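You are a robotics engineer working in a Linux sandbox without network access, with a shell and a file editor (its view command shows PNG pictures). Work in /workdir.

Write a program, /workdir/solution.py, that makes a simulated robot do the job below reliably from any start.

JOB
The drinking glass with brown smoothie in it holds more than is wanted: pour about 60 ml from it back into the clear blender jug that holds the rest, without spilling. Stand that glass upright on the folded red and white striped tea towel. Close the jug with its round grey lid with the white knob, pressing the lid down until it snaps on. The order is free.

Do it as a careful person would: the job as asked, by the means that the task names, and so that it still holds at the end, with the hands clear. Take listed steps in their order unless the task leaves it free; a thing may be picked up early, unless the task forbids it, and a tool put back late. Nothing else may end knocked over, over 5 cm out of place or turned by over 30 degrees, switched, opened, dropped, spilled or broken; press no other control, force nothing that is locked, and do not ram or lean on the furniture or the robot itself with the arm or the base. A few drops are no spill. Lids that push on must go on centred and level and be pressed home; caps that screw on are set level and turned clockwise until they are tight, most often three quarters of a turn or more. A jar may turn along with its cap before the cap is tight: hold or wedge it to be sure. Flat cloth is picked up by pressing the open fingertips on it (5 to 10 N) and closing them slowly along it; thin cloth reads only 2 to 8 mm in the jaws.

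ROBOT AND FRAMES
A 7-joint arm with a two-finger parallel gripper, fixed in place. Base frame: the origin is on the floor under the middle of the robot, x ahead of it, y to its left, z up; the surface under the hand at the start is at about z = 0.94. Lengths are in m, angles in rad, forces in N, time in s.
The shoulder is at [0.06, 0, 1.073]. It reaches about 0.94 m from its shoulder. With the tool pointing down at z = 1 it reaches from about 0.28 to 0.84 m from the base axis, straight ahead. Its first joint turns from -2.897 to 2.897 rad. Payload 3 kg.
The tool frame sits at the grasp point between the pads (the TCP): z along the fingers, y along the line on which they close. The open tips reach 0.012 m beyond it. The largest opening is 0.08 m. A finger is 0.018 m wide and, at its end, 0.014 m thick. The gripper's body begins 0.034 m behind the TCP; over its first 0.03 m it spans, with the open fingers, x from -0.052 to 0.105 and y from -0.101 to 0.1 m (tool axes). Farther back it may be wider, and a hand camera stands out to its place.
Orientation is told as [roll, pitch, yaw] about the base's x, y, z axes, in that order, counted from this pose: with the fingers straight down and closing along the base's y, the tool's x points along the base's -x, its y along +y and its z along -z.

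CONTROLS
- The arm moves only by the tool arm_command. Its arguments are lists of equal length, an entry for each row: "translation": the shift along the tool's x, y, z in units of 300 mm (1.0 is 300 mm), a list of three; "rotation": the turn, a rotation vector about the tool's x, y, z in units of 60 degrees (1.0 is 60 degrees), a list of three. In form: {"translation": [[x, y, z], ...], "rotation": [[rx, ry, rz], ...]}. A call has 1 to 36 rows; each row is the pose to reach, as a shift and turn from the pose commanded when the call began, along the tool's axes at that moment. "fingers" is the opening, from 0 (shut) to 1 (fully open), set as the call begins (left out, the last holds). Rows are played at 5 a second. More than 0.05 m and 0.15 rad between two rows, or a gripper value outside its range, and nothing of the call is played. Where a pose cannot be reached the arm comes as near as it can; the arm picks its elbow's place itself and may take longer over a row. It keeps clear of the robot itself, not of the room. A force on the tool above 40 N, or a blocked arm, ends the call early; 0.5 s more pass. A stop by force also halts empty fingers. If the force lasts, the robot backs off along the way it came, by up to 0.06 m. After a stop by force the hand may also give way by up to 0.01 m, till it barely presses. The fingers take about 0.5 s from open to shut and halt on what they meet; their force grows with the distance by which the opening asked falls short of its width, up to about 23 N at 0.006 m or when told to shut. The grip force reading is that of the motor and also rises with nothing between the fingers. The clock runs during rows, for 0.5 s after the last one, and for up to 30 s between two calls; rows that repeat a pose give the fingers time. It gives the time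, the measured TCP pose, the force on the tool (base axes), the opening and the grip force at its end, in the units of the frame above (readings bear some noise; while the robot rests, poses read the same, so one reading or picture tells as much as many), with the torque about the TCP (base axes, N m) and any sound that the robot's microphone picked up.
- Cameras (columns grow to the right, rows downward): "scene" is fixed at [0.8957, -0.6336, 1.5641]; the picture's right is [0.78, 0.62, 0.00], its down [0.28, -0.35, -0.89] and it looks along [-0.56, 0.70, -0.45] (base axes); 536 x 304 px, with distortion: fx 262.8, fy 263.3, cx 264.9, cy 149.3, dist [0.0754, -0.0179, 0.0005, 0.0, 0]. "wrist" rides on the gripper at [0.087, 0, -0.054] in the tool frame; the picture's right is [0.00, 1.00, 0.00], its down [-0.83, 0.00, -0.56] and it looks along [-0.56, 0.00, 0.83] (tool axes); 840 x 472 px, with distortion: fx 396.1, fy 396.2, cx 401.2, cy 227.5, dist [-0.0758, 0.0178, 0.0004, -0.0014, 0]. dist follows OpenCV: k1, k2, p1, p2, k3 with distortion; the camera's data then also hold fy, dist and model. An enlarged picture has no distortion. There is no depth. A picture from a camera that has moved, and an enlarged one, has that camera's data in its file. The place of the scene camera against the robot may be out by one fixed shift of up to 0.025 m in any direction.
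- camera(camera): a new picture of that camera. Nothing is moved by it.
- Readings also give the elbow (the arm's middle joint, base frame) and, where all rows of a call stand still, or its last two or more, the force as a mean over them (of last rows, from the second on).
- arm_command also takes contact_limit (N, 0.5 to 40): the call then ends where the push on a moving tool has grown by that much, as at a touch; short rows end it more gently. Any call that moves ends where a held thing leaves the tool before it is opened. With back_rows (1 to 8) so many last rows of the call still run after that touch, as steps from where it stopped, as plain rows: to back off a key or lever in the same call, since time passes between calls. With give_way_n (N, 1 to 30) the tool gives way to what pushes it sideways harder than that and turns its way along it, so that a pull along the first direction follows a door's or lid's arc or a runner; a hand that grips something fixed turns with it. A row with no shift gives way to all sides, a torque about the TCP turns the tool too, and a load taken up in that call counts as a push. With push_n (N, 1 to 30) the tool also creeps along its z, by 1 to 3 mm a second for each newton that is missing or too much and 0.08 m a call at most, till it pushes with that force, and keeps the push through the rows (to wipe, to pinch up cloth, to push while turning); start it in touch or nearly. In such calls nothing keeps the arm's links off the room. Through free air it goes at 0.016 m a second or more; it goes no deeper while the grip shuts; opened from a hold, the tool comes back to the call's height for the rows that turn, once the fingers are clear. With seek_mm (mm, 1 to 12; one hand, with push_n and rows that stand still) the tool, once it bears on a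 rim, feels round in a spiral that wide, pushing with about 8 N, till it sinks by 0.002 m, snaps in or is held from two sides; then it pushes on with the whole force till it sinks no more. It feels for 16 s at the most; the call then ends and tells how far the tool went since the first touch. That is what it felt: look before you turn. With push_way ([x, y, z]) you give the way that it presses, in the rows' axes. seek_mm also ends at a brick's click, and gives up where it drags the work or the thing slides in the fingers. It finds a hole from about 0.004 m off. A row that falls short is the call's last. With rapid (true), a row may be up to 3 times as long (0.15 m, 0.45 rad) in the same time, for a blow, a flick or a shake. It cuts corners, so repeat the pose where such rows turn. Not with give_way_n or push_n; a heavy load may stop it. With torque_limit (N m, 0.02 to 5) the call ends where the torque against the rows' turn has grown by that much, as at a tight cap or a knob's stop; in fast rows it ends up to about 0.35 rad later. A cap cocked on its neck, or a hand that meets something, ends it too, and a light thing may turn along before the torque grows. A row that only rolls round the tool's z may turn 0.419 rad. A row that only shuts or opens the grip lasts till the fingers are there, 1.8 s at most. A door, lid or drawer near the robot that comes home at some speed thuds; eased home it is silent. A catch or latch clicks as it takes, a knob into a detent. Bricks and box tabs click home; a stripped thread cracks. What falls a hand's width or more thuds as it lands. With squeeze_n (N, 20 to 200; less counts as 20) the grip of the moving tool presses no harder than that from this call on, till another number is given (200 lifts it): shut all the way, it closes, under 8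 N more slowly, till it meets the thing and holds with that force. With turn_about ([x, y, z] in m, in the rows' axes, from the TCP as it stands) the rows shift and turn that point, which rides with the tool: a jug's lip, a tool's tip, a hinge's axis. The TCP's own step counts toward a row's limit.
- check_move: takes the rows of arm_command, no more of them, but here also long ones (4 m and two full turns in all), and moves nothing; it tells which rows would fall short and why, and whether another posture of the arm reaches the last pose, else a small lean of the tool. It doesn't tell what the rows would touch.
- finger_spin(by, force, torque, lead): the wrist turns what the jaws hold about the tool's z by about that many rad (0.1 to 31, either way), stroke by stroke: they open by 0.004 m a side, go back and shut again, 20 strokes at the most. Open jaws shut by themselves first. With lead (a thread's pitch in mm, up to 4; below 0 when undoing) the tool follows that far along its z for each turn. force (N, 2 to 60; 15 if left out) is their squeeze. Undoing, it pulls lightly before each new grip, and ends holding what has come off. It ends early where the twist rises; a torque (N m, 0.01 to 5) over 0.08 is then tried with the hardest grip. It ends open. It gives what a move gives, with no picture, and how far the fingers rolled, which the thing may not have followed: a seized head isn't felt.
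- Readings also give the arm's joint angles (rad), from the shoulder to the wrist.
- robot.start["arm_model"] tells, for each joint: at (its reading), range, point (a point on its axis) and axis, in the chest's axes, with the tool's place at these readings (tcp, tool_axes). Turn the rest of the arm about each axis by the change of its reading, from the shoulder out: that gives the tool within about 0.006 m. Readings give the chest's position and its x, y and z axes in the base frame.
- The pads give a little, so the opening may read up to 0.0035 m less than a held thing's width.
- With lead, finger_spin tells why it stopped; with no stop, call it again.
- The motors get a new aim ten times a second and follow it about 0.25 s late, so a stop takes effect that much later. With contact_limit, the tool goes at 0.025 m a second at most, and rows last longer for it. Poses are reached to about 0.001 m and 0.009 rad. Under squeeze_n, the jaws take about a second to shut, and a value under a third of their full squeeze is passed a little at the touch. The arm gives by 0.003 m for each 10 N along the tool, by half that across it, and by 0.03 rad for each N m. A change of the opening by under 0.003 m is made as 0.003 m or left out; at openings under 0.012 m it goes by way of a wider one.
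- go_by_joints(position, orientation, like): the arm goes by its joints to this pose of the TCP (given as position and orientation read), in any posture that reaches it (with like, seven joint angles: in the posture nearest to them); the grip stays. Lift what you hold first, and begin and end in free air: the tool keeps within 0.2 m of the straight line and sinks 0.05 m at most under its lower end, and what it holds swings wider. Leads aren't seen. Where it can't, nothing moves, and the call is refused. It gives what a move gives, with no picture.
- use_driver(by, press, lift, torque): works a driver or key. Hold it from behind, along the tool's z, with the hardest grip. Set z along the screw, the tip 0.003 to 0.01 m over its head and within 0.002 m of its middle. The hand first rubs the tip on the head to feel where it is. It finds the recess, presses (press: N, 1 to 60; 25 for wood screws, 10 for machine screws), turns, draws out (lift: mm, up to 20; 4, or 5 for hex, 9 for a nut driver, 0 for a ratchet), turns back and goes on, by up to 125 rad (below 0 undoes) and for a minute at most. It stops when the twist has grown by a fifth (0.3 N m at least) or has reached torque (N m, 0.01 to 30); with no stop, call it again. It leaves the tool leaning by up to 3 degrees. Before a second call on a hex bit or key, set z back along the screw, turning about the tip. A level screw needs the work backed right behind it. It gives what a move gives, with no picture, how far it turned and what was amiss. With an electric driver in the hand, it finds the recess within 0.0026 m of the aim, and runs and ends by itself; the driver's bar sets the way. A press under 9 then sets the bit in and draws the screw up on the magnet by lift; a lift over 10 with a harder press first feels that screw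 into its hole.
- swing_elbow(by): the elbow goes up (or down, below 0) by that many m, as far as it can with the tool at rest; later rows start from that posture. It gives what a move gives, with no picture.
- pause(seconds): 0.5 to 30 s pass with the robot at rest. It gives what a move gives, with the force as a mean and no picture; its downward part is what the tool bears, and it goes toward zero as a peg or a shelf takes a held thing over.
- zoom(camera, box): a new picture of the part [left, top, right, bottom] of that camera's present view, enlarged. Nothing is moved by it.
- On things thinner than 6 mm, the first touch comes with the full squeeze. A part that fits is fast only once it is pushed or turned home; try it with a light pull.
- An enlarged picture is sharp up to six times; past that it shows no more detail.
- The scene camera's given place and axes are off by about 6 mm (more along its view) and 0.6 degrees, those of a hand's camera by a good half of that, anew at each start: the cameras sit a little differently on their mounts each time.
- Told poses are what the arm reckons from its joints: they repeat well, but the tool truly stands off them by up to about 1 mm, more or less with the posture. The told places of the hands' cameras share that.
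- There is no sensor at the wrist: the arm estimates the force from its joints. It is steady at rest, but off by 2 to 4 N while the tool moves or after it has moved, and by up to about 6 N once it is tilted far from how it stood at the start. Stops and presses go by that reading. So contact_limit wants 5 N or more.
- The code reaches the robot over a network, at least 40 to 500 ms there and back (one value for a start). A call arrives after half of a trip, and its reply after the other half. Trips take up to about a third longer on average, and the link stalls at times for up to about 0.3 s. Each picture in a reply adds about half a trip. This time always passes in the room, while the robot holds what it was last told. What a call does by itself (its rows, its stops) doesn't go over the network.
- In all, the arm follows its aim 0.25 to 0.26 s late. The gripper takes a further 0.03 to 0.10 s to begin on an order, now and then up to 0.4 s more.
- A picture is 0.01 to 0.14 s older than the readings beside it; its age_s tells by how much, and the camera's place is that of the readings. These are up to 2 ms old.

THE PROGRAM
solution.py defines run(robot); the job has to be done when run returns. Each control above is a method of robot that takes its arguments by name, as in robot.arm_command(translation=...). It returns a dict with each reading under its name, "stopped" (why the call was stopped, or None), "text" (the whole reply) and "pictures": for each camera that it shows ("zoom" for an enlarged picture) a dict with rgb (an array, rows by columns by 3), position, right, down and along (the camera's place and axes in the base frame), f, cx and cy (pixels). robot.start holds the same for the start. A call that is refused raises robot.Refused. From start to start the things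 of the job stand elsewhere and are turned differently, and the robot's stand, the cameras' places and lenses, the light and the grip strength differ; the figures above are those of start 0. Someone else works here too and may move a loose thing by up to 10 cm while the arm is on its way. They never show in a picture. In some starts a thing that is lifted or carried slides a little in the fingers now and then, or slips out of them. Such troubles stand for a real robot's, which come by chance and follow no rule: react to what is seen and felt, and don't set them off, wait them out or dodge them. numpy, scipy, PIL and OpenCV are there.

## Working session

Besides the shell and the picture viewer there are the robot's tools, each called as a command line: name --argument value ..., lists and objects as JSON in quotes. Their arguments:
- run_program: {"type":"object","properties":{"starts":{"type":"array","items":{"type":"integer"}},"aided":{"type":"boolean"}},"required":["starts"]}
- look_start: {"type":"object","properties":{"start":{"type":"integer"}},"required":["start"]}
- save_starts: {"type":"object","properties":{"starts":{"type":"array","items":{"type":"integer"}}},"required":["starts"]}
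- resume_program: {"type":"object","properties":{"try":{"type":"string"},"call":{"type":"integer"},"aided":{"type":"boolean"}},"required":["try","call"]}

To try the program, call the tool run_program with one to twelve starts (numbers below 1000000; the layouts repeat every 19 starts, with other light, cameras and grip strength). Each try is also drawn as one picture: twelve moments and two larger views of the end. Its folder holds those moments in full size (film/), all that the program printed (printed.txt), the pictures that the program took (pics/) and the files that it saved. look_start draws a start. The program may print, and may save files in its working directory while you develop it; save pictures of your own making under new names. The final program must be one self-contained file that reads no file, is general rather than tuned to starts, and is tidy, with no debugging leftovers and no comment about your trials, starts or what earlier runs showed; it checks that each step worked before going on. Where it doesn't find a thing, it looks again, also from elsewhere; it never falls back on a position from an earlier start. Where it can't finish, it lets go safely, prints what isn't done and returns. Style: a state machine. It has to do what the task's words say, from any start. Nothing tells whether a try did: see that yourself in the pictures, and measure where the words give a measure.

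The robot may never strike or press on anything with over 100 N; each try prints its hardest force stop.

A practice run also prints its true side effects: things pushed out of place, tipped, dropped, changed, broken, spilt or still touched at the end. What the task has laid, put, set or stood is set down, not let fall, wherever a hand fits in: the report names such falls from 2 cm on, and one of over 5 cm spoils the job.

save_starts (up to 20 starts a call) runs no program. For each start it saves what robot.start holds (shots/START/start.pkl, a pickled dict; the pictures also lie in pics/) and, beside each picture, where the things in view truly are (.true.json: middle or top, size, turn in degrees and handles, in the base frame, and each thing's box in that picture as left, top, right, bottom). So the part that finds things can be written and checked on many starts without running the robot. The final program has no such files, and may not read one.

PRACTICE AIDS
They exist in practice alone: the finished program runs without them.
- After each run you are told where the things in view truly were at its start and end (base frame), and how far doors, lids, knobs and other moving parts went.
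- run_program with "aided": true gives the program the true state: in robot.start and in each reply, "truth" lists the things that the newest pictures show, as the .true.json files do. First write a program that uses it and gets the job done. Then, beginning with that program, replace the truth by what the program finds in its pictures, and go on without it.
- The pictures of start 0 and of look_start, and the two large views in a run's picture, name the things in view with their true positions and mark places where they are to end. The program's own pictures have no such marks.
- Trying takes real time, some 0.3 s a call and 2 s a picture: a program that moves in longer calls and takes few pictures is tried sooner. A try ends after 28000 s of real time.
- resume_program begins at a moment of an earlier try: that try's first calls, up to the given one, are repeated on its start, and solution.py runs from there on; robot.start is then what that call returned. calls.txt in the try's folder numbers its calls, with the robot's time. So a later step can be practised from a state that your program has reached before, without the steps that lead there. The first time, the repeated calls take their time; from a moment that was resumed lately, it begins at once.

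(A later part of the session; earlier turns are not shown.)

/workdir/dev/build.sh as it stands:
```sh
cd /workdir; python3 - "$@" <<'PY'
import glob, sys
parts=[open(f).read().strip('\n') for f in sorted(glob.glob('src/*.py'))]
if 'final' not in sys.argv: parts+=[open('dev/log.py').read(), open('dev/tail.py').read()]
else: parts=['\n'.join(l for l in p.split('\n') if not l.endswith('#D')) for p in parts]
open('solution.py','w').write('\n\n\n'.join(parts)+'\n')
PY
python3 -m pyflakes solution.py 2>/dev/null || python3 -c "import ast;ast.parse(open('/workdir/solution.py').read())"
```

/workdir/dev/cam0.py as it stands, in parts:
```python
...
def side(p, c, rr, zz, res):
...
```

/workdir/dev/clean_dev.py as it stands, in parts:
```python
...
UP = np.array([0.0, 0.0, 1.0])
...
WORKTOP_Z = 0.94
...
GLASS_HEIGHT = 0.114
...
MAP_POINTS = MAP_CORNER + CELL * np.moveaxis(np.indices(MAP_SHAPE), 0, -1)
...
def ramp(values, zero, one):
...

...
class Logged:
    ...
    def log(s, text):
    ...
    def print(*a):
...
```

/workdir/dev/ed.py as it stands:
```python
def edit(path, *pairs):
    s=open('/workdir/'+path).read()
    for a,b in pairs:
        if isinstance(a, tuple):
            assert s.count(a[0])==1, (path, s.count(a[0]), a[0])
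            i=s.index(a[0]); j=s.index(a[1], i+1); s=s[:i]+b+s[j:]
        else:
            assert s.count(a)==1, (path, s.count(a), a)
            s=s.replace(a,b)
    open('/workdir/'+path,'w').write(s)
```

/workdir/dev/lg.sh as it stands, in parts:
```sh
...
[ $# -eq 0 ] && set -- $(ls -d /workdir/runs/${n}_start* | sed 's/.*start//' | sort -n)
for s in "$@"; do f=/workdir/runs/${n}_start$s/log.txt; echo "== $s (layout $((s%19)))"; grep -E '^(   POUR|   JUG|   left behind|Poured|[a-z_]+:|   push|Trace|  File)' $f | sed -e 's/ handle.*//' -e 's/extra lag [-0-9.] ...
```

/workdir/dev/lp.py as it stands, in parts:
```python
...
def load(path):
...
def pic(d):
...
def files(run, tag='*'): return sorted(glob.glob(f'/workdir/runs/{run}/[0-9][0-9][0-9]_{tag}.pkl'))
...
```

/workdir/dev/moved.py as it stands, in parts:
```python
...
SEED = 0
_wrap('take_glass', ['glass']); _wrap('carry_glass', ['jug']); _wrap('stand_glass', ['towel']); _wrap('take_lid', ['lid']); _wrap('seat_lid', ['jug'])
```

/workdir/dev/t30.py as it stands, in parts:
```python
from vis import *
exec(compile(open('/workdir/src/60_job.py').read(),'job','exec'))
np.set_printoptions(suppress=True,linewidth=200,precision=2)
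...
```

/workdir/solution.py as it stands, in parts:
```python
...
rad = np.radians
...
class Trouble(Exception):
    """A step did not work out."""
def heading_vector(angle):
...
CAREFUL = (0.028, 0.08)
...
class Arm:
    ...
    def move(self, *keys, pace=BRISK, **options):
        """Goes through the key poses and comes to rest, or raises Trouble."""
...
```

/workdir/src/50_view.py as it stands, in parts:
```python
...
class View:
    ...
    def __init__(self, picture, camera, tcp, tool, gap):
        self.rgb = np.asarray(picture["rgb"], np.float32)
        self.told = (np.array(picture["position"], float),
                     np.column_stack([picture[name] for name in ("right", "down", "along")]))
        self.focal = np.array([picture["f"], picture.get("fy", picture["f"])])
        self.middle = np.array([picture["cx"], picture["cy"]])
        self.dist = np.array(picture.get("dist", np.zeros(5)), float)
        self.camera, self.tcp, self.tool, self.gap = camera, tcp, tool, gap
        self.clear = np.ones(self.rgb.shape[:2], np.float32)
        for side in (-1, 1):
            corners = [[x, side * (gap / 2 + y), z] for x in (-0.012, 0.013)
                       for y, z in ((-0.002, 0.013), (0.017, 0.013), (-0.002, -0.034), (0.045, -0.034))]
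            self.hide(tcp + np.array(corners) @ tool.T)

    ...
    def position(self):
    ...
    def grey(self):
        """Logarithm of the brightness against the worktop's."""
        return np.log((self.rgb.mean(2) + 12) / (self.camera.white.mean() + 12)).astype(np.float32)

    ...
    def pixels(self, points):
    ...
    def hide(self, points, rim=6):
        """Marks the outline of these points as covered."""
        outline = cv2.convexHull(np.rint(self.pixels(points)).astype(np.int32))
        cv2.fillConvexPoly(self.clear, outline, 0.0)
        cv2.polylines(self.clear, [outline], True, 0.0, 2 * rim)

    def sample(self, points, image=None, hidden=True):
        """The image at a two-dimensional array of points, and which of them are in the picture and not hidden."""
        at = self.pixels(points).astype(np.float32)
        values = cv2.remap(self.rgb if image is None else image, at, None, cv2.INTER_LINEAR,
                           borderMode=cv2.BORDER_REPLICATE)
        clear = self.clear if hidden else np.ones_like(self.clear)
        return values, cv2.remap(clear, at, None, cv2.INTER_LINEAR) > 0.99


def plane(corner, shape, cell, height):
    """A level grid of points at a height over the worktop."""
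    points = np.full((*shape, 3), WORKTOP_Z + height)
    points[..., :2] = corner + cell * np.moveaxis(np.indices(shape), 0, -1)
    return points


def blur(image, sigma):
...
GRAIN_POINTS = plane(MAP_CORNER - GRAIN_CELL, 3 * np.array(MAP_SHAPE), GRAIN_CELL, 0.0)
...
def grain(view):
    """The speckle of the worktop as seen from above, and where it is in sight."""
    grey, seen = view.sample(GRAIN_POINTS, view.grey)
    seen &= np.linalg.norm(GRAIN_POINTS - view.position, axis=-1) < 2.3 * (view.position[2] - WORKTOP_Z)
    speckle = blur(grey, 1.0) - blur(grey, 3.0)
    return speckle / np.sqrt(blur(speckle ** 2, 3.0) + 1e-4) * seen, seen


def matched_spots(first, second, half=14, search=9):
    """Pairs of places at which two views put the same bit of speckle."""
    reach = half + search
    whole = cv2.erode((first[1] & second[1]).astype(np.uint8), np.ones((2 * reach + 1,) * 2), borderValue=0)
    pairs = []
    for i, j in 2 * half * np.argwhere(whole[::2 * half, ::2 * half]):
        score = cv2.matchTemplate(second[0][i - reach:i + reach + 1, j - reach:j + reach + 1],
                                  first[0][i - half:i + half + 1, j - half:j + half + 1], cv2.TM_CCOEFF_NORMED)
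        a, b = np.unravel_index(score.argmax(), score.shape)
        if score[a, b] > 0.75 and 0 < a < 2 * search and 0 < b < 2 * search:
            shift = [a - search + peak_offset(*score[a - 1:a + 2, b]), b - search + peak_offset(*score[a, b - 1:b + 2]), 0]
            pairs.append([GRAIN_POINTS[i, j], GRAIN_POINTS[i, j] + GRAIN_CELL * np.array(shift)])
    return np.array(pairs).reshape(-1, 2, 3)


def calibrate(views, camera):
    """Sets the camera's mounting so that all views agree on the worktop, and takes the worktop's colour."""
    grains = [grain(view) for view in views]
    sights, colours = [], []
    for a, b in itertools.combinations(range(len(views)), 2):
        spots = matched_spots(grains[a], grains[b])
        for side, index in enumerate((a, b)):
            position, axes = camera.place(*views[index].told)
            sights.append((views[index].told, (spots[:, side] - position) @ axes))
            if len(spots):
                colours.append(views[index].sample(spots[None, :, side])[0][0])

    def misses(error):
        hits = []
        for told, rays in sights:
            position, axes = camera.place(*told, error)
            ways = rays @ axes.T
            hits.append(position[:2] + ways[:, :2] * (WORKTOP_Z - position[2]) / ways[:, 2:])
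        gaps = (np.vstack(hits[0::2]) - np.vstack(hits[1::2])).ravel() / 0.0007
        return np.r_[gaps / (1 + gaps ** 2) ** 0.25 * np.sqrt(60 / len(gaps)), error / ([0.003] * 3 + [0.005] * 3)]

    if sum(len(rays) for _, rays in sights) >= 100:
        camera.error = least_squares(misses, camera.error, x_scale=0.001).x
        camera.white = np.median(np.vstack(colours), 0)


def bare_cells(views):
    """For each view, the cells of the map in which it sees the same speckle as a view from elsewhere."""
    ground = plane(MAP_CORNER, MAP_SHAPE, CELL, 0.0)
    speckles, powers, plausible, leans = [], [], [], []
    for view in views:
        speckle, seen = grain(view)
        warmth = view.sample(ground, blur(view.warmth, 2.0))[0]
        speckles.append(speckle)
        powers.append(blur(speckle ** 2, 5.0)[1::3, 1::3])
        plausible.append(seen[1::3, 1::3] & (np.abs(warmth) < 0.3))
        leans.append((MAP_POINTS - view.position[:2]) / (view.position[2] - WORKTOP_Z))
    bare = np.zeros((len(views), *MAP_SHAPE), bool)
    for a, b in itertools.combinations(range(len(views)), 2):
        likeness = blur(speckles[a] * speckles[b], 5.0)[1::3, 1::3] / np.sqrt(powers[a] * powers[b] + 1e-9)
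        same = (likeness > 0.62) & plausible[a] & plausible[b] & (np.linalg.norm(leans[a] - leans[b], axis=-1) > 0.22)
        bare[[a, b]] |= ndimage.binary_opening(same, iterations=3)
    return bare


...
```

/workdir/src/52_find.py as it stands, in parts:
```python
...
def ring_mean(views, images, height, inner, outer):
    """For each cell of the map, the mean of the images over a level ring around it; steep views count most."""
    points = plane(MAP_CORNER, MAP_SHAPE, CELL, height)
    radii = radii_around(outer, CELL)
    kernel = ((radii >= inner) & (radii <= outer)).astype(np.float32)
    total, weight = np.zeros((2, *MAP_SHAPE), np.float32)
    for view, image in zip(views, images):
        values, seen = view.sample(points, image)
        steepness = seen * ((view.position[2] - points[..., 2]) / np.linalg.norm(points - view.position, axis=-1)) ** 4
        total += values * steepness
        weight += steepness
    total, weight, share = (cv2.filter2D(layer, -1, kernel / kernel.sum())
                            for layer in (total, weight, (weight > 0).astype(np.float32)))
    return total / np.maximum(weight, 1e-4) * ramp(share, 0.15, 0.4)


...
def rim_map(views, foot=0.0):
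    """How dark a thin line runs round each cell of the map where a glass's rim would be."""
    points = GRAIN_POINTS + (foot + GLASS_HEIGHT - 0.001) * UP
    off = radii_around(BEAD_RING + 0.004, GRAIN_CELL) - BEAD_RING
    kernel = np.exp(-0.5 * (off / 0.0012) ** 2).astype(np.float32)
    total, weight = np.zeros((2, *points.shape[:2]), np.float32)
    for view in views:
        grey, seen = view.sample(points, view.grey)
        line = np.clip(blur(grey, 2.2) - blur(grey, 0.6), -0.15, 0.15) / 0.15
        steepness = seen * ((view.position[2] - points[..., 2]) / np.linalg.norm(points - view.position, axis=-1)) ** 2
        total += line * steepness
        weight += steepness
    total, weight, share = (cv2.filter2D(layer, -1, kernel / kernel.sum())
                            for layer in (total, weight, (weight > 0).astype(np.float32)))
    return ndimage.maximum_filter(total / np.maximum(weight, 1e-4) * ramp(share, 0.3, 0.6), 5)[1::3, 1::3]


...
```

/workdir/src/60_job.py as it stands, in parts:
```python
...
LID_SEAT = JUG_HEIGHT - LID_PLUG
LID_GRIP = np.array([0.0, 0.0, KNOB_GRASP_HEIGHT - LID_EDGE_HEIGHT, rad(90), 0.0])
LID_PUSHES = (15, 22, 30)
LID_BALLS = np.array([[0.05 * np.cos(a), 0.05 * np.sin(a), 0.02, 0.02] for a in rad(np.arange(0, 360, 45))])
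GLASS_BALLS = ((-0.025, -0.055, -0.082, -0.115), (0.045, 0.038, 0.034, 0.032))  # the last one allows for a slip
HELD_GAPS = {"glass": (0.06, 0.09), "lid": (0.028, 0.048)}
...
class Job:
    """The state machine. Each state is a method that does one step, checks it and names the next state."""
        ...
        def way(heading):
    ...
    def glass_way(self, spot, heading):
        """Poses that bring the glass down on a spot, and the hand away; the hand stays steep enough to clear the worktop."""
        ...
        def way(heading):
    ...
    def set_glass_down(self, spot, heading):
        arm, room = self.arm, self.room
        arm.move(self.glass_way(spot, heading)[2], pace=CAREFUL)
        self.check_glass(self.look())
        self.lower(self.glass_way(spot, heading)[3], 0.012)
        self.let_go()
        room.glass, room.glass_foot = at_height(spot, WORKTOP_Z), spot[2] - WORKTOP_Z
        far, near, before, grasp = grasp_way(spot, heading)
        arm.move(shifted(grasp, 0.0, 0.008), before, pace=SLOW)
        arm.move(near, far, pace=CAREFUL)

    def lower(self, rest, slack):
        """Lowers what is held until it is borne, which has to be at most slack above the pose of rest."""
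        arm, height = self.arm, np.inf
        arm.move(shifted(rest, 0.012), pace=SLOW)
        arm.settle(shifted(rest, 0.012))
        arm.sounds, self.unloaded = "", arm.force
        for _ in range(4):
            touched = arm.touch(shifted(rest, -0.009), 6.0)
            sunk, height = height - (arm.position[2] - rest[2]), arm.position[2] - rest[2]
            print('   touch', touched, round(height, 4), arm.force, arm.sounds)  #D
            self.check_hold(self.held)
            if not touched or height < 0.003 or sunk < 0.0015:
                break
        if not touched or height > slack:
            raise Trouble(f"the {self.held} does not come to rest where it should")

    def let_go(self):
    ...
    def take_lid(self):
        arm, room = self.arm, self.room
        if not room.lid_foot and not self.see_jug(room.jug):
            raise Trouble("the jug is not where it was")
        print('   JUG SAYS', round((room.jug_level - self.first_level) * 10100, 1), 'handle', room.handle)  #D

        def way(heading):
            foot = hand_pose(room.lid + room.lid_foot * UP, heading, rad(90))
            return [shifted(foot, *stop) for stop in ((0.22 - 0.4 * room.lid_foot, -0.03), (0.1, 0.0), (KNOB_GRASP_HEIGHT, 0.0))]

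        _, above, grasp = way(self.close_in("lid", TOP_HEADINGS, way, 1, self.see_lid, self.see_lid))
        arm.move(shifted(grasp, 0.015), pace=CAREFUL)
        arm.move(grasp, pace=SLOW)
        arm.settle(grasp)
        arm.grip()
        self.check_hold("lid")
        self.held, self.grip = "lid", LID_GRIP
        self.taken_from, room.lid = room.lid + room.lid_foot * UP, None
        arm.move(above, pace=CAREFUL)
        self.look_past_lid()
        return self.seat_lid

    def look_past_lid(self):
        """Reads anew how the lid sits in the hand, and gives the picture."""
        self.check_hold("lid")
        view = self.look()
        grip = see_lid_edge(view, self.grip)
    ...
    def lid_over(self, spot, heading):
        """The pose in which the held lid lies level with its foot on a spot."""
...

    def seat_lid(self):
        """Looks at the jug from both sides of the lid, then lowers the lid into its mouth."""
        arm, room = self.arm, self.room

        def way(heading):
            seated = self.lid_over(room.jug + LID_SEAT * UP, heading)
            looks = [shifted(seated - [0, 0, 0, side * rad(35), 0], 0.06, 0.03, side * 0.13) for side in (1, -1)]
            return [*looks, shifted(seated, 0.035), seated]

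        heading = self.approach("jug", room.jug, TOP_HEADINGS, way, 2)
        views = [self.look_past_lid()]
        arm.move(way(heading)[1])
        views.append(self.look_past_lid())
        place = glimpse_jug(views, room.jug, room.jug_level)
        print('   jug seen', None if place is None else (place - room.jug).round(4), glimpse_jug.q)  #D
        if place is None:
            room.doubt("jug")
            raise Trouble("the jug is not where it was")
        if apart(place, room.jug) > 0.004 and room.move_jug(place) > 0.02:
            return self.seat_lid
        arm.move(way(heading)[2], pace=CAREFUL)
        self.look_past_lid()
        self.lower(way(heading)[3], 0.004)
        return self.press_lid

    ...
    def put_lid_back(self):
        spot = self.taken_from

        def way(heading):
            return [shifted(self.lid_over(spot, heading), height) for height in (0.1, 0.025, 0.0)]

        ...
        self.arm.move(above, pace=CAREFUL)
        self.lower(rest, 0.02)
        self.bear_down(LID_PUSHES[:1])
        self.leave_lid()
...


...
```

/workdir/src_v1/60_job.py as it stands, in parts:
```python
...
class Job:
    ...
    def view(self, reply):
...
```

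```bash
cd /workdir; sed -i 's/around(np.array(\(\[[^]]*\]\)))/disc_cells(np.array(\1), 0.14)/' dev/mem.py; grep -n "\.rgb\|\.clear" src/*.py; python3 - <<'EOF'
import sys; sys.path.insert(0,'dev')
from ed import edit
edit('src/50_view.py',
('self.rgb = np.asarray(picture["rgb"], np.float32)','self.rgb = np.asarray(picture["rgb"])'),
('self.clear = np.ones(self.rgb.shape[:2], np.float32)','self.clear = np.full(self.rgb.shape[:2], 255, np.uint8)'),
('''        return np.log((self.rgb.mean(2) + 12)''','''        return np.log((self.rgb.mean(2, np.float32) + 12)'''),
('''        cv2.fillConvexPoly(self.clear, outline, 0.0)
        cv2.polylines(self.clear, [outline], True, 0.0, 2 * rim)
''','''        cv2.fillConvexPoly(self.clear, outline, 0)
        cv2.polylines(self.clear, [outline], True, 0, 2 * rim)
'''),
('''    def sample(self, points, image=None, hidden=True):''','''    def sample(self, points, image, hidden=True):'''),
('''        at = self.pixels(points).astype(np.float32)
        values = cv2.remap(self.rgb if image is None else image, at, None, cv2.INTER_LINEAR,
                           borderMode=cv2.BORDER_REPLICATE)
        clear = self.clear if hidden else np.ones_like(self.clear)
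        return values, cv2.remap(clear, at, None, cv2.INTER_LINEAR) > 0.99
''','''        parts = np.array_split(points, 1 + points.size // 50000)
        at = np.concatenate([self.pixels(part).astype(np.float32) for part in parts])
        values = cv2.remap(image, at, None, cv2.INTER_LINEAR, borderMode=cv2.BORDER_REPLICATE)
        clear = self.clear if hidden else np.full_like(self.clear, 255)
        return values, cv2.remap(clear, at, None, cv2.INTER_LINEAR) > 252
'''),
('''    points = np.full((*shape, 3), WORKTOP_Z + height)
    points[..., :2] = corner + cell * np.moveaxis(np.indices(shape), 0, -1)
    return points
''','''    points = np.full((*shape, 3), WORKTOP_Z + height, np.float32)
    points[..., 0] = corner[0] + cell * np.arange(shape[0])[:, None]
    points[..., 1] = corner[1] + cell * np.arange(shape[1])
    return points


def steepness(view, points):
    """The sine of the slope at which a view looks down on a level grid of points."""
    x, y, z = view.position.astype(np.float32)
    drop = z - points[0, 0, 2]
    return drop / np.sqrt((points[:, :1, 0] - x) ** 2 + (points[:1, :, 1] - y) ** 2 + drop ** 2)
'''),
('''    seen &= np.linalg.norm(GRAIN_POINTS - view.position, axis=-1) < 2.3 * (view.position[2] - WORKTOP_Z)
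''','''    seen &= steepness(view, GRAIN_POINTS) > 0.435
'''),
('''    return speckle / np.sqrt(blur(speckle ** 2, 3.0) + 1e-4) * seen, seen
''','''    return np.rint(np.clip(32 * speckle / np.sqrt(blur(speckle ** 2, 3.0) + 1e-4), -127, 127) * seen).astype(np.int8), seen
'''),
('''        score = cv2.matchTemplate(second[0][i - reach:i + reach + 1, j - reach:j + reach + 1],
                                  first[0][i - half:i + half + 1, j - half:j + half + 1], cv2.TM_CCOEFF_NORMED)
''','''        score = cv2.matchTemplate(np.float32(second[0][i - reach:i + reach + 1, j - reach:j + reach + 1]),
                                  np.float32(first[0][i - half:i + half + 1, j - half:j + half + 1]), cv2.TM_CCOEFF_NORMED)
'''),
('''views[index].sample(spots[None, :, side])[0][0]''','''views[index].sample(spots[None, :, side], views[index].rgb)[0][0]'''),
('''        powers.append(blur(speckle ** 2, 5.0)[1::3, 1::3])
''','''        powers.append(local_product(speckle, speckle))
'''),
('''def bare_cells(views):''','''def local_product(first, second):
    """The mean product of two speckles around each cell of the map."""
    return blur(np.float32(first) * second, 5.0)[1::3, 1::3].copy()


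def bare_cells(views):'''),
('''        leans.append((MAP_POINTS - view.position[:2]) / (view.position[2] - WORKTOP_Z))
''','''        leans.append(np.float32((MAP_POINTS - view.position[:2]) / (view.position[2] - WORKTOP_Z)))
'''),
('''blur(speckles[a] * speckles[b], 5.0)[1::3, 1::3] / np.sqrt(powers[a] * powers[b] + 1e-9)''','''local_product(speckles[a], speckles[b]) / np.sqrt(powers[a] * powers[b] + 1e-3)'''),
)
edit('src/52_find.py',
('''        steepness = seen * ((view.position[2] - points[..., 2]) / np.linalg.norm(points - view.position, axis=-1)) ** 4
        total += values * steepness
        weight += steepness
''','''        trust = seen * steepness(view, points) ** 4
        total += values * trust
        weight += trust
'''),
('''        steepness = seen * ((view.position[2] - points[..., 2]) / np.linalg.norm(points - view.position, axis=-1)) ** 2
        total += line * steepness
        weight += steepness
''','''        trust = seen * steepness(view, points) ** 2
        total += line * trust
        weight += trust
'''),
('''    points = GRAIN_POINTS + (foot + GLASS_HEIGHT - 0.001) * UP
''','''    points = GRAIN_POINTS + np.float32((foot + GLASS_HEIGHT - 0.001) * UP)
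'''),
)
EOF
grep -n "sample(" src/*.py | cut -c1-170; python3 -c "
import sys; sys.path.insert(0,'dev')
from lp import *
print(pic(load(files('030_start88')[3]))['rgb'].dtype)"; python3 dev/mem.py 030_start88
```

```text
src/50_view.py:19:        self.rgb = np.asarray(picture["rgb"], np.float32)
src/50_view.py:26:        self.clear = np.ones(self.rgb.shape[:2], np.float32)
src/50_view.py:39:        return np.log((self.rgb.mean(2) + 12) / (self.camera.white.mean() + 12)).astype(np.float32)
src/50_view.py:43:        tones = np.log((blur(self.rgb, 0.8) + 4) / (self.camera.white + 4))
src/50_view.py:93:        cv2.fillConvexPoly(self.clear, outline, 0.0)
src/50_view.py:94:        cv2.polylines(self.clear, [outline], True, 0.0, 2 * rim)
src/50_view.py:99:        values = cv2.remap(self.rgb if image is None else image, at, None, cv2.INTER_LINEAR,
src/50_view.py:101:        clear = self.clear if hidden else np.ones_like(self.clear)
src/52_find.py:164:    looks = view.smooth * ramp(view.grey, -0.5, -0.2) * ramp(view.rgb.min(2), 245, 225)
src/54_held.py:106:    spots = spots[((spots > 10) & (spots < np.array(view.clear.shape[::-1]) - 10)).all(1)]
src/50_view.py:96:    def sample(self, points, image, hidden=True):
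src/50_view.py:153:    grey, seen = view.sample(GRAIN_POINTS, view.grey)
src/50_view.py:184:                colours.append(views[index].sample(spots[None, :, side], views[index].rgb)[0][0])
src/50_view.py:211:        warmth = view.sample(ground, blur(view.warmth, 2.0))[0]
src/52_find.py:25:        values, seen = view.sample(points, image)
src/52_find.py:70:        grey, seen = view.sample(points, view.grey)
src/52_find.py:100:        values, seen = map(np.vstack, zip(*(view.sample(points, image) for view, image in zip(views, images))))
src/52_find.py:146:        brown, seen = view.sample(points, view.brown)
src/52_find.py:165:    values, seen = view.sample(bar, (looks * ramp(np.abs(view.warmth), 0.4, 0.25)).astype(np.float32))
src/52_find.py:204:        red, seen = view.sample(points, view.red)
src/54_held.py:66:    strips, seen = view.sample(points[:, None] + offsets[:, None] * ways[:, None], grey, hidden=False)
src/54_held.py:162:        inside, band, outside = (view.sample(points + side * 2 * BEAD_RADIUS * ways, grey)[0] for side in (-1, 0, 1))
src/54_held.py:200:            strips, seen = view.sample(points[:, None] + offsets[:, None] * ways[:, None], grey, hidden=False)
uint8
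start          anon 3 file 7 peak 11  cpu 0.0
import         anon 57 file 49 peak 107  cpu 0.8
views          anon 85 file 51 peak 137  cpu 1.1
calibrate      anon 95 file 57 peak 184  cpu 7.1
[ 0.00496  0.00341  0.00431 -0.00694 -0.00085  0.00403] [144. 130. 118.]
bare           anon 126 file 57 peak 199  cpu 10.4
148253
find           anon 129 file 58 peak 214  cpu 21.3
[0.87049075 0.00962264 0.94      ] [ 0.57907611 -0.2713103   0.94      ] [0.2915 0.1205 0.94  ]
clutter        anon 116 file 58 peak 198  cpu 23.6
[array([0.57 , 0.185, 0.94 ])]
jug            anon 124 file 58 peak 198  cpu 24.9
clutter2       anon 112 file 58 peak 216  cpu 32.7
[56163, 54199, 52405, 51210, 51235, 1263, 34876, 2452]
del            anon 112 file 58 peak 171  cpu 32.7
(array([ 0.05179679,  0.00089125, -0.00069122,  0.14362356,  0.00042821]), None)
held           anon 129 file 59 peak 189  cpu 34.5
(array([0.04863862, 0.00452207, 0.00202127, 0.19576103, 0.00185325]), None)
held wide      anon 129 file 59 peak 189  cpu 35.6
[0.45200063 0.24245276 0.94      ]
glimpse        anon 129 file 59 peak 189  cpu 35.7
[ 0.90475981 -0.03730825  0.94      ]
glass          anon 113 file 59 peak 195  cpu 36.1
(array([ 0.30000001, -0.17075001,  0.94      ]), np.float64(0.05235987755982989))
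towel          anon 113 file 59 peak 173  cpu 36.2
```

```bash
cd /workdir; python3 - <<'EOF'
import sys; sys.path.insert(0,'dev')
from ed import edit
edit('src/52_find.py',('ramp(view.rgb.min(2), 245, 225)','ramp(view.rgb.min(2), 245.0, 225.0)'))
EOF
python3 -c "
import numpy as np; print(np.__version__, (np.array([10],np.uint8)-245.0))"
cat > dev/t40.py <<'EOF'
import glob, re, json, numpy as np, sys
np.set_printoptions(suppress=True, precision=1, linewidth=200)
def truth(l):
    for f in glob.glob(f'/workdir/shots/{l}/pics/*scene.true.json'):
        d = json.load(open(f)); d = d if isinstance(d, list) else d.get('things', d)
        t = [t for t in d if t['name'] == 'blender jug'][0]
        return np.array(t['centre'][:2]) + 0.023 * np.array([np.cos(np.radians(t['yaw'])), np.sin(np.radians(t['yaw']))])
num = r'-?\d+\.\d*(?:e-?\d+)?'
rows = []
for run in sys.argv[1:]:
  for d in sorted(glob.glob(f'/workdir/runs/{run}_start*'), key=lambda d: int(d.split('start')[1])):
    s = int(d.split('start')[1]); L = open(d + '/log.txt').read().split('\n')
    i = next((i for i, l in enumerate(L) if l.startswith('seat_lid ')), None)
    if i is None: continue
    J = [np.array(re.findall(num, l)[:2], float) for l in L[:i] if l.startswith('   jug (')]
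    g = np.array(re.findall(num, next(l for l in L[i:] if 'jug seen' in l))[:2], float)
    k = next(k for k in range(i, len(L)) if 'touch' in L[k]); grip = np.array(re.findall(num, L[k-1])[:2], float)
    T = truth(s % 19); tr = L[k].split()
    F = np.array(re.findall(num, L[k])[1:4], float)
    print(s, 'first', (J[0] - T) * 1e3, 'last', (J[-1] - T) * 1e3, 'glimpse', (J[-1] + g - T) * 1e3, 'grip', grip, 'h', tr[2], F)
    rows.append([(J[0] - T), (J[-1] - T), (J[-1] + g - T)])
R = np.array(rows) * 1e3
for name, e in (('first', R[:, 0]), ('last', R[:, 1]), ('glimpse', R[:, 2]), ('mean2', R[:, 1:].mean(1)), ('mean3', R.mean(1))):
    n = np.linalg.norm(e, axis=1); print(name, 'mean', e.mean(0), 'sd', e.std(0), 'rms %.2f max %.2f' % (np.sqrt((n**2).mean()), n.max()))
EOF
python3 dev/t40.py 026 028 030
```

```text
2.3.5 [-235.]
58 first [1.  0.2] last [0.9 0.4] glimpse [0.6 0.9] grip [-0.7 -0. ] h 0.0 [-0.7 -0.7  1.9]
59 first [-0.7 -0. ] last [-0.6  0.1] glimpse [-0.4  0.3] grip [0.2 0.6] h -0.0014 [-0.3  0.6  1.2]
60 first [0.8 0.3] last [0.7 0.2] glimpse [0.7 1.1] grip [-1.7  0.4] h -0.0009 [-0.5 -2.9  2.3]
61 first [-0.3  0.2] last [0.2 0.4] glimpse [2.7 1.4] grip [-1.1  0.8] h -0.0005 [-0.4  0.4  1.1]
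62 first [1.3 1.2] last [1.5 1.1] glimpse [0.8 1.1] grip [0.5 2. ] h 0.0005 [-1.7  0.3  2. ]
63 first [ 0. -1.] last [ 0.1 -1.1] glimpse [1.5 0.8] grip [0.7 0.7] h -0.0003 [-0.2  2.2  1.9]
64 first [ 0.7 -0.6] last [ 0.8 -0.6] glimpse [1.  1.1] grip [-0.3  1.3] h 0.0006 [-0.5  1.8  1.6]
65 first [0.1 2.7] last [-0.3  3. ] glimpse [0.4 5.1] grip [-0.1  1.6] h -0.0 [1.  0.  1.9]
66 first [0.9 2.2] last [0.6 1.8] glimpse [2.3 2.9] grip [0.2 0.7] h 0.0001 [0.7 0.  1.5]
67 first [-0.8 -0.6] last [-0.5 -0.2] glimpse [0.8 0.4] grip [-2.3  0.3] h -0.0017 [-1.8  0.1  0.4]
68 first [-0.8 -0.6] last [-0.8 -0.3] glimpse [ 1.8 -0.1] grip [3.7 1.3] h -0.0007 [-0.9  2.4  0.8]
69 first [ 1.  -0.6] last [ 1.1 -0.6] glimpse [2.1 0.5] grip [-0.7  1. ] h 0.0001 [1.8 0.8 2. ]
70 first [ 0.8 -0.5] last [ 0.6 -0.8] glimpse [0.8 0.5] grip [-0.3  0.4] h 0.0061 [0.9 0.1 0.2]
71 first [-0.5 -0.7] last [-0.4 -0.8] glimpse [-0. -0.] grip [1.2 0.2] h 0.0 [2.6 1.8 2.1]
72 first [0.1 0.8] last [-0.   0.7] glimpse [0.6 2.4] grip [-2.3  1. ] h -0.0013 [1.4 0.9 1.3]
73 first [ 1.1 -2.1] last [ 0.2 -0.7] glimpse [ 3.8 -0.1] grip [0.8 0.3] h -0.0001 [ 1.   0.8 -0.2]
74 first [ 1.7 -0.8] last [ 1.7 -0.6] glimpse [2.4 1. ] grip [-0.6  0.9] h -0.0 [ 0.4  3.6 -0.1]
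75 first [-0.2  1.9] last [0.  2.1] glimpse [0.3 2.5] grip [-2.4  1.9] h -0.0012 [-1.   1.5  3.5]
76 first [-0.2 -0.8] last [-0.3 -1. ] glimpse [ 0.5 -0.3] grip [ 1.2 -0.3] h 0.0003 [ 1.5 -1.4  0.2]
77 first [ 0.8 -1.7] last [ 0.9 -1.8] glimpse [ 0.9 -0.5] grip [ 1.3 -0.4] h 0.0 [-0.1  1.3 -0.1]
78 first [-0.5  1.6] last [0.4 1.3] glimpse [0.5 1.9] grip [-0.3  1.8] h -0.0004 [ 0.7 -0.8 -1. ]
79 first [ 0.6 -0.6] last [ 0.6 -0.9] glimpse [1.1 0.2] grip [-0.4  0.2] h -0.0005 [-1.3 -2.   1.5]
80 first [-0.4 -0. ] last [-0.4  0.2] glimpse [ 0.3 -0.9] grip [-1.   1.5] h -0.0003 [-2.1 -1.  -0.4]
81 first [-0.8 -1.7] last [-0.6 -2.1] glimpse [1.1 0.8] grip [1.5 0.4] h 0.0079 [2.1 2.3 1.5]
82 first [0.6 0.6] last [0.4 0.6] glimpse [1.1 1.9] grip [2.9 1.4] h -0.0004 [-1.8  0.1  0.8]
83 first [ 2.2 -1.6] last [ 2.4 -1.3] glimpse [3.  1.8] grip [0.6 0.5] h 0.0004 [ 1.7  3.  -0.4]
84 first [-0.4  3.4] last [-0.7  1.8] glimpse [-0.2  4.2] grip [-1.8  1.4] h 0.0004 [ 1.  -0.4  0. ]
85 first [ 1.2 -1. ] last [ 0.7 -1.7] glimpse [1.9 0.1] grip [0.9 0.3] h 0.0001 [0.2 1.8 1.6]
86 first [-0.6  0.3] last [-0.9  0.4] glimpse [-0.3  2.5] grip [-0.6  1.6] h -0.0004 [ 1.9  2.5 -1.4]
87 first [-0.6  1.1] last [-0.6  1.3] glimpse [-0.5  1.5] grip [-8.4  1.2] h -0.001 [1.7 0.4 2. ]
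first mean [0.3 0.1] sd [0.8 1.3] rms 1.58 max 3.46
last mean [0.3 0. ] sd [0.8 1.2] rms 1.47 max 3.05
glimpse mean [1.1 1.2] sd [1.  1.3] rms 2.31 max 5.14
mean2 mean [0.7 0.6] sd [0.8 1.2] rms 1.69 max 4.08
mean3 mean [0.5 0.4] sd [0.8 1.2] rms 1.59 max 3.63
```

```bash
cd /workdir; python3 - <<'EOF'
import sys; sys.path.insert(0,'dev')
from ed import edit
edit('src/60_job.py',
('''LID_PUSHES = (15, 22, 30)
''','''LID_PUSHES = (15, 22, 30)
LID_NUDGES = [0.0 * UP] + [0.003 * heading_vector(angle) for angle in rad(np.arange(0, 720, 144))]
'''),
('''        self.lower(self.glass_way(spot, heading)[3], 0.012)
''','''        if not self.lower(self.glass_way(spot, heading)[3], 0.012):
            raise Trouble("the glass does not come to rest where it should")
'''),
('''        """Lowers what is held until it is borne, which has to be at most slack above the pose of rest."""''',
 '''        """Lowers what is held until it is borne. Tells whether that is at most slack above the pose of rest."""'''),
('''        if not touched or height > slack:
            raise Trouble(f"the {self.held} does not come to rest where it should")
''','''        return touched and height <= slack
'''),
('''        self.look_past_lid()
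        return self.seat_lid
''','''        self.look_past_lid()
        return self.carry_lid
'''),
('''    def seat_lid(self):
        """Looks at the jug from both sides of the lid, then lowers the lid into its mouth."""''',
'''    def carry_lid(self):
        """Brings the lid over the jug, with a look at the jug from both sides of it."""'''),
('''            return self.seat_lid
        arm.move(way(heading)[2], pace=CAREFUL)
        self.look_past_lid()
        self.lower(way(heading)[3], 0.004)
        return self.press_lid
''','''            return self.carry_lid
        arm.move(way(heading)[2], pace=CAREFUL)
        return self.seat_lid

    def seat_lid(self):
        """Lowers the lid into the jug's mouth; where it lands on the rim, it is tried again a little to one side."""
        arm, above = self.arm, self.arm.pose
        for nudge in LID_NUDGES:
            self.look_past_lid()
            if self.lower(self.lid_over(self.room.jug + nudge + LID_SEAT * UP, above[3]), 0.004):
                return self.press_lid
            arm.move(above, pace=CAREFUL)
        raise Trouble("the lid does not go into the jug's mouth")
'''),
('''        self.lower(rest, 0.02)
''','''        if not self.lower(rest, 0.02):
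            raise Trouble("the lid does not come to rest where it should")
'''),
)
EOF
sed -i 's/take_lid seat_lid press_lid/take_lid carry_lid seat_lid press_lid/' dev/lg.sh; sed -i "s/_wrap('seat_lid'/_wrap('carry_lid'/" dev/moved.py
cat > dev/rim.py <<'EOF'

_plain = Job.seat_lid
def seat_lid(self):
    if not hasattr(self, 'done'):
        self.done = True
        rng = np.random.default_rng(int(self.robot.start['pictures']['wrist']['rgb'].sum()))
        off = 0.0055 * heading_vector(rng.uniform(0, 7)); self.room.jug = self.room.jug + off; print('OFF:', off)
    return _plain(self)
Job.seat_lid = seat_lid
_survey = Job.survey
def survey(self):
    _survey(self); self.poured = self.stood = True; self.first_level = self.room.jug_level
    return self.take_lid
Job.survey = survey
Job.inspect = lambda self: None
EOF
sh dev/build.sh; cat dev/rim.py >> solution.py
```

```text
(no output)
```

run_program --starts '[0,1,2,3,4,5,6,7]' --aided true

```text
start 0: the program ran to its end; ended at 165 s after 91 calls; force stops 0; side effects: none; picture: runs/031_start0/film.png
truly, at the start (base frame, m): patterned glass middle [0.73, -0.153, 0.997], turned 69.0 degrees; blender jug middle [0.546, 0.227, 1.063], turned -81.0 degrees; folded tea towel middle [0.445, -0.024, 0.948], turned -146.0 degrees
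truly, at the end (base frame, m): patterned glass middle [0.73, -0.153, 0.997], turned 69.0 degrees; blender jug middle [0.546, 0.227, 1.063], turned -81.0 degrees; folded tea towel middle [0.445, -0.024, 0.948], turned -146.0 degrees; blender lid middle [0.55, 0.204, 1.199], turned -20.0 degrees; banana middle [0.775, 0.34, 1.024], turned -90.0 degrees; banana middle [0.804, 0.288, 1.026], turned -90.0 degrees; banana middle [0.786, 0.297, 0.981], turned -90.0 degrees; banana middle [0.849, 0.274, 1.037], turned -90.0 degrees; banana middle [0.827, 0.272, 0.98], turned -90.0 degrees; banana middle [0.777, 0.37, 0.979], turned -90.0 degrees; drive coupling middle [0.55, 0.575, 1.081], turned to 0.0 degrees (shut 0.0, open 360.0); banana crown middle [0.872, 0.365, 1.032], turned -90.0 degrees; banana middle [0.886, 0.273, 1.007], turned -90.0 degrees; banana middle [0.797, 0.425, 0.98], turned -90.0 degrees; banana middle [0.868, 0.291, 0.975], turned -90.0 degrees
truly, parts that move: drive coupling turns from 0 (shut) to 360 (open) degrees: 0 at the start, 0 to 0 on the way, 0 at the end; blender speed dial turns from 0 (shut) to 135 (open) degrees: 0 at the start, 0 to 0 on the way, 0 at the end; pulse button slides from 0 (shut) to 4 (open) mm: -0 at the start, -0 to -0 on the way, -0 at the end

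start 1: the program ran to its end; ended at 155 s after 83 calls; force stops 0; side effects: none; picture: runs/031_start1/film.png
truly, at the start (base frame, m): patterned glass middle [0.761, -0.256, 0.997], turned 23.0 degrees; blender jug middle [0.369, 0.252, 1.063], turned 75.0 degrees; folded tea towel middle [0.403, -0.044, 0.948], turned 78.0 degrees
truly, at the end (base frame, m): patterned glass middle [0.761, -0.256, 0.997], turned 23.0 degrees; blender jug middle [0.369, 0.252, 1.063], turned 75.0 degrees; folded tea towel middle [0.403, -0.044, 0.948], turned 78.0 degrees; blender lid middle [0.375, 0.274, 1.199], turned 42.0 degrees; drive coupling middle [0.55, 0.525, 1.081], turned to 0.0 degrees (shut 0.0, open 360.0); blender speed dial middle [0.447, 0.55, 0.993], turned to 0.0 degrees (shut 0.0, open 135.0); blender base middle [0.547, 0.525, 1.005], turned -90.0 degrees
truly, parts that move: kitchen light dimmer knob turns from 0 (shut) to 270 (open) degrees: 270 at the start, 270 to 270 on the way, 270 at the end; drive coupling turns from 0 (shut) to 360 (open) degrees: 0 at the start, 0 to 0 on the way, 0 at the end; blender speed dial turns from 0 (shut) to 135 (open) degrees: 0 at the start, 0 to 0 on the way, 0 at the end; pulse button slides from 0 (shut) to 4 (open) mm: -0 at the start, -0 to -0 on the way, -0 at the end

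start 2: the program ran to its end; ended at 386 s after 182 calls; force stops 0; side effects: none; picture: runs/031_start2/film.png
truly, at the start (base frame, m): patterned glass middle [0.887, -0.204, 0.997], turned 75.0 degrees; blender jug middle [0.486, 0.262, 1.063], turned -11.0 degrees; folded tea towel middle [0.573, -0.045, 0.948], turned 5.0 degrees
truly, at the end (base frame, m): patterned glass middle [0.887, -0.204, 0.997], turned 75.0 degrees; blender jug middle [0.486, 0.262, 1.063], turned -11.0 degrees; folded tea towel middle [0.573, -0.045, 0.948], turned 5.0 degrees; blender lid middle [0.509, 0.258, 1.199], turned 26.0 degrees; banana middle [0.775, 0.34, 1.024], turned -90.0 degrees; drive coupling middle [0.55, 0.575, 1.081], turned to 0.0 degrees (shut 0.0, open 360.0); banana middle [0.804, 0.288, 1.026], turned -90.0 degrees; banana middle [0.786, 0.297, 0.981], turned -90.0 degrees; banana middle [0.849, 0.274, 1.037], turned -90.0 degrees; banana middle [0.777, 0.37, 0.979], turned -90.0 degrees; blender base middle [0.547, 0.575, 1.005], turned -90.0 degrees; banana middle [0.827, 0.272, 0.98], turned -90.0 degrees
truly, parts that move: drive coupling turns from 0 (shut) to 360 (open) degrees: 0 at the start, 0 to 0 on the way, 0 at the end; blender speed dial turns from 0 (shut) to 135 (open) degrees: 0 at the start, 0 to 0 on the way, 0 at the end; pulse button slides from 0 (shut) to 4 (open) mm: -0 at the start, -0 to -0 on the way, -0 at the end

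start 3: the program ran to its end; ended at 153 s after 100 calls; force stops 0; side effects: none; picture: runs/031_start3/film.png
truly, at the start (base frame, m): patterned glass middle [0.863, -0.095, 0.997], turned -165.0 degrees; blender jug middle [0.625, 0.287, 1.063], turned -92.0 degrees; folded tea towel middle [0.677, -0.016, 0.948], turned -80.0 degrees
truly, at the end (base frame, m): patterned glass middle [0.863, -0.095, 0.997], turned -165.0 degrees; blender jug middle [0.625, 0.287, 1.063], turned -92.0 degrees; folded tea towel middle [0.677, -0.016, 0.948], turned -80.0 degrees; blender lid middle [0.624, 0.264, 1.199], turned 36.0 degrees; banana middle [0.854, 0.338, 1.026], turned -90.0 degrees; banana middle [0.825, 0.39, 1.024], turned -90.0 degrees; banana middle [0.9, 0.324, 1.037], turned -90.0 degrees; banana middle [0.836, 0.347, 0.981], turned -90.0 degrees; banana middle [0.877, 0.322, 0.98], turned -90.0 degrees; banana middle [0.827, 0.42, 0.979], turned -90.0 degrees; banana crown middle [0.922, 0.415, 1.032], turned -90.0 degrees; drive coupling middle [0.6, 0.625, 1.081], turned to 0.0 degrees (shut 0.0, open 360.0); banana middle [0.936, 0.323, 1.007], turned -90.0 degrees; banana middle [0.847, 0.475, 0.98], turned -90.0 degrees; banana middle [0.918, 0.341, 0.975], turned -90.0 degrees
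truly, parts that move: drive coupling turns from 0 (shut) to 360 (open) degrees: 0 at the start, 0 to 0 on the way, 0 at the end; blender speed dial turns from 0 (shut) to 135 (open) degrees: 0 at the start, 0 to 0 on the way, 0 at the end; pulse button slides from 0 (shut) to 4 (open) mm: -0 at the start, -0 to -0 on the way, -0 at the end

start 4: the program ran to its end; ended at 145 s after 90 calls; force stops 0; side effects: none; picture: runs/031_start4/film.png
truly, at the start (base frame, m): patterned glass middle [0.643, -0.038, 0.997], turned 58.0 degrees; blender jug middle [0.435, 0.225, 1.063], turned 133.0 degrees; folded tea towel middle [0.294, -0.213, 0.948], turned -114.0 degrees
truly, at the end (base frame, m): patterned glass middle [0.643, -0.038, 0.997], turned 58.0 degrees; blender jug middle [0.435, 0.225, 1.063], turned 132.0 degrees; folded tea towel middle [0.294, -0.213, 0.948], turned -114.0 degrees; blender lid middle [0.419, 0.242, 1.199], turned 34.0 degrees; drive coupling middle [0.55, 0.525, 1.081], turned to 0.0 degrees (shut 0.0, open 360.0); pulse button middle [0.453, 0.489, 0.986], slid to -0.0 (shut 0.0, open 0.004); blender base middle [0.547, 0.525, 1.005], turned -90.0 degrees; blender speed dial middle [0.447, 0.549, 0.993], turned to 0.0 degrees (shut 0.0, open 135.0); banana middle [0.775, 0.29, 1.024], turned -90.0 degrees
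truly, parts that move: kitchen light dimmer knob turns from 0 (shut) to 270 (open) degrees: 270 at the start, 270 to 270 on the way, 270 at the end; drive coupling turns from 0 (shut) to 360 (open) degrees: 0 at the start, 0 to 0 on the way, 0 at the end; blender speed dial turns from 0 (shut) to 135 (open) degrees: 0 at the start, 0 to 0 on the way, 0 at the end; pulse button slides from 0 (shut) to 4 (open) mm: -0 at the start, -0 to -0 on the way, -0 at the end

start 5: the program ran to its end; ended at 346 s after 193 calls; force stops 0; side effects: none; picture: runs/031_start5/film.png
truly, at the start (base frame, m): patterned glass middle [0.592, -0.1, 0.997], turned 174.0 degrees; blender jug middle [0.399, 0.342, 1.063], turned 70.0 degrees; folded tea towel middle [0.383, -0.203, 0.948], turned -167.0 degrees
truly, at the end (base frame, m): patterned glass middle [0.592, -0.1, 0.997], turned 174.0 degrees; blender jug middle [0.399, 0.342, 1.063], turned 70.0 degrees; folded tea towel middle [0.383, -0.203, 0.948], turned -167.0 degrees; blender lid middle [0.407, 0.364, 1.199], turned 23.0 degrees; drive coupling middle [0.55, 0.575, 1.081], turned to 0.0 degrees (shut 0.0, open 360.0); pulse button middle [0.453, 0.54, 0.986], slid to -0.0 (shut 0.0, open 0.004); blender speed dial middle [0.447, 0.6, 0.993], turned to 0.0 degrees (shut 0.0, open 135.0); blender base middle [0.547, 0.575, 1.005], turned -90.0 degrees; banana middle [0.775, 0.34, 1.024], turned -90.0 degrees
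truly, parts that move: drive coupling turns from 0 (shut) to 360 (open) degrees: 0 at the start, 0 to 0 on the way, 0 at the end; pulse button slides from 0 (shut) to 4 (open) mm: -0 at the start, -0 to -0 on the way, -0 at the end; blender speed dial turns from 0 (shut) to 135 (open) degrees: 0 at the start, 0 to 0 on the way, 0 at the end

start 6: the program ran to its end; ended at 156 s after 89 calls; force stops 0; side effects: none; picture: runs/031_start6/film.png
truly, at the start (base frame, m): patterned glass middle [0.612, 0.06, 0.997], turned -68.0 degrees; blender jug middle [0.537, 0.285, 1.063], turned 48.0 degrees; folded tea towel middle [0.365, -0.084, 0.948], turned 164.0 degrees
truly, at the end (base frame, m): patterned glass middle [0.612, 0.06, 0.997], turned -68.0 degrees; blender jug middle [0.537, 0.285, 1.063], turned 48.0 degrees; folded tea towel middle [0.365, -0.084, 0.948], turned 164.0 degrees; blender lid middle [0.552, 0.302, 1.199], turned 28.0 degrees; banana middle [0.775, 0.34, 1.024], turned -90.0 degrees; drive coupling middle [0.55, 0.575, 1.081], turned to 0.0 degrees (shut 0.0, open 360.0); banana middle [0.804, 0.288, 1.026], turned -90.0 degrees; banana middle [0.786, 0.297, 0.981], turned -90.0 degrees; banana middle [0.849, 0.274, 1.037], turned -90.0 degrees; banana middle [0.777, 0.37, 0.979], turned -90.0 degrees; blender base middle [0.547, 0.575, 1.005], turned -90.0 degrees; pulse button middle [0.453, 0.539, 0.986], slid to -0.0 (shut 0.0, open 0.004); banana middle [0.827, 0.272, 0.98], turned -90.0 degrees; banana crown middle [0.872, 0.365, 1.032], turned -90.0 degrees; banana middle [0.797, 0.425, 0.98], turned -90.0 degrees; blender speed dial middle [0.447, 0.599, 0.993], turned to 0.0 degrees (shut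 0.0, open 135.0)
truly, parts that move: drive coupling turns from 0 (shut) to 360 (open) degrees: 0 at the start, 0 to 0 on the way, 0 at the end; pulse button slides from 0 (shut) to 4 (open) mm: -0 at the start, -0 to -0 on the way, -0 at the end; blender speed dial turns from 0 (shut) to 135 (open) degrees: 0 at the start, 0 to 0 on the way, 0 at the end

start 7: the program ran to its end; ended at 145 s after 87 calls; force stops 0; side effects: none; picture: runs/031_start7/film.png
truly, at the start (base frame, m): patterned glass middle [0.884, 0.13, 0.997], turned -57.0 degrees; blender jug middle [0.513, 0.361, 1.063], turned -31.0 degrees; folded tea towel middle [0.411, 0.001, 0.948], turned 159.0 degrees
truly, at the end (base frame, m): patterned glass middle [0.884, 0.13, 0.997], turned -57.0 degrees; blender jug middle [0.513, 0.361, 1.063], turned -31.0 degrees; folded tea towel middle [0.411, 0.001, 0.948], turned 159.0 degrees; blender lid middle [0.533, 0.349, 1.199], turned 54.0 degrees; drive coupling middle [0.55, 0.575, 1.081], turned to 0.0 degrees (shut 0.0, open 360.0); banana middle [0.775, 0.34, 1.024], turned -90.0 degrees; pulse button middle [0.453, 0.54, 0.986], slid to -0.0 (shut 0.0, open 0.004); blender base middle [0.547, 0.575, 1.005], turned -90.0 degrees; banana middle [0.804, 0.289, 1.026], turned -90.0 degrees; blender speed dial middle [0.447, 0.6, 0.993], turned to 0.0 degrees (shut 0.0, open 135.0); banana middle [0.786, 0.297, 0.981], turned -90.0 degrees; banana middle [0.777, 0.37, 0.979], turned -90.0 degrees; banana middle [0.849, 0.274, 1.037], turned -90.0 degrees; banana middle [0.797, 0.425, 0.98], turned -90.0 degrees; banana crown middle [0.872, 0.365, 1.032], turned -90.0 degrees; banana middle [0.827, 0.272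, 0.98], turned -90.0 degrees
truly, parts that move: drive coupling turns from 0 (shut) to 360 (open) degrees: 0 at the start, 0 to 0 on the way, 0 at the end; pulse button slides from 0 (shut) to 4 (open) mm: -0 at the start, -0 to -0 on the way, -0 at the end; blender speed dial turns from 0 (shut) to 135 (open) degrees: 0 at the start, 0 to 0 on the way, 0 at the end
```

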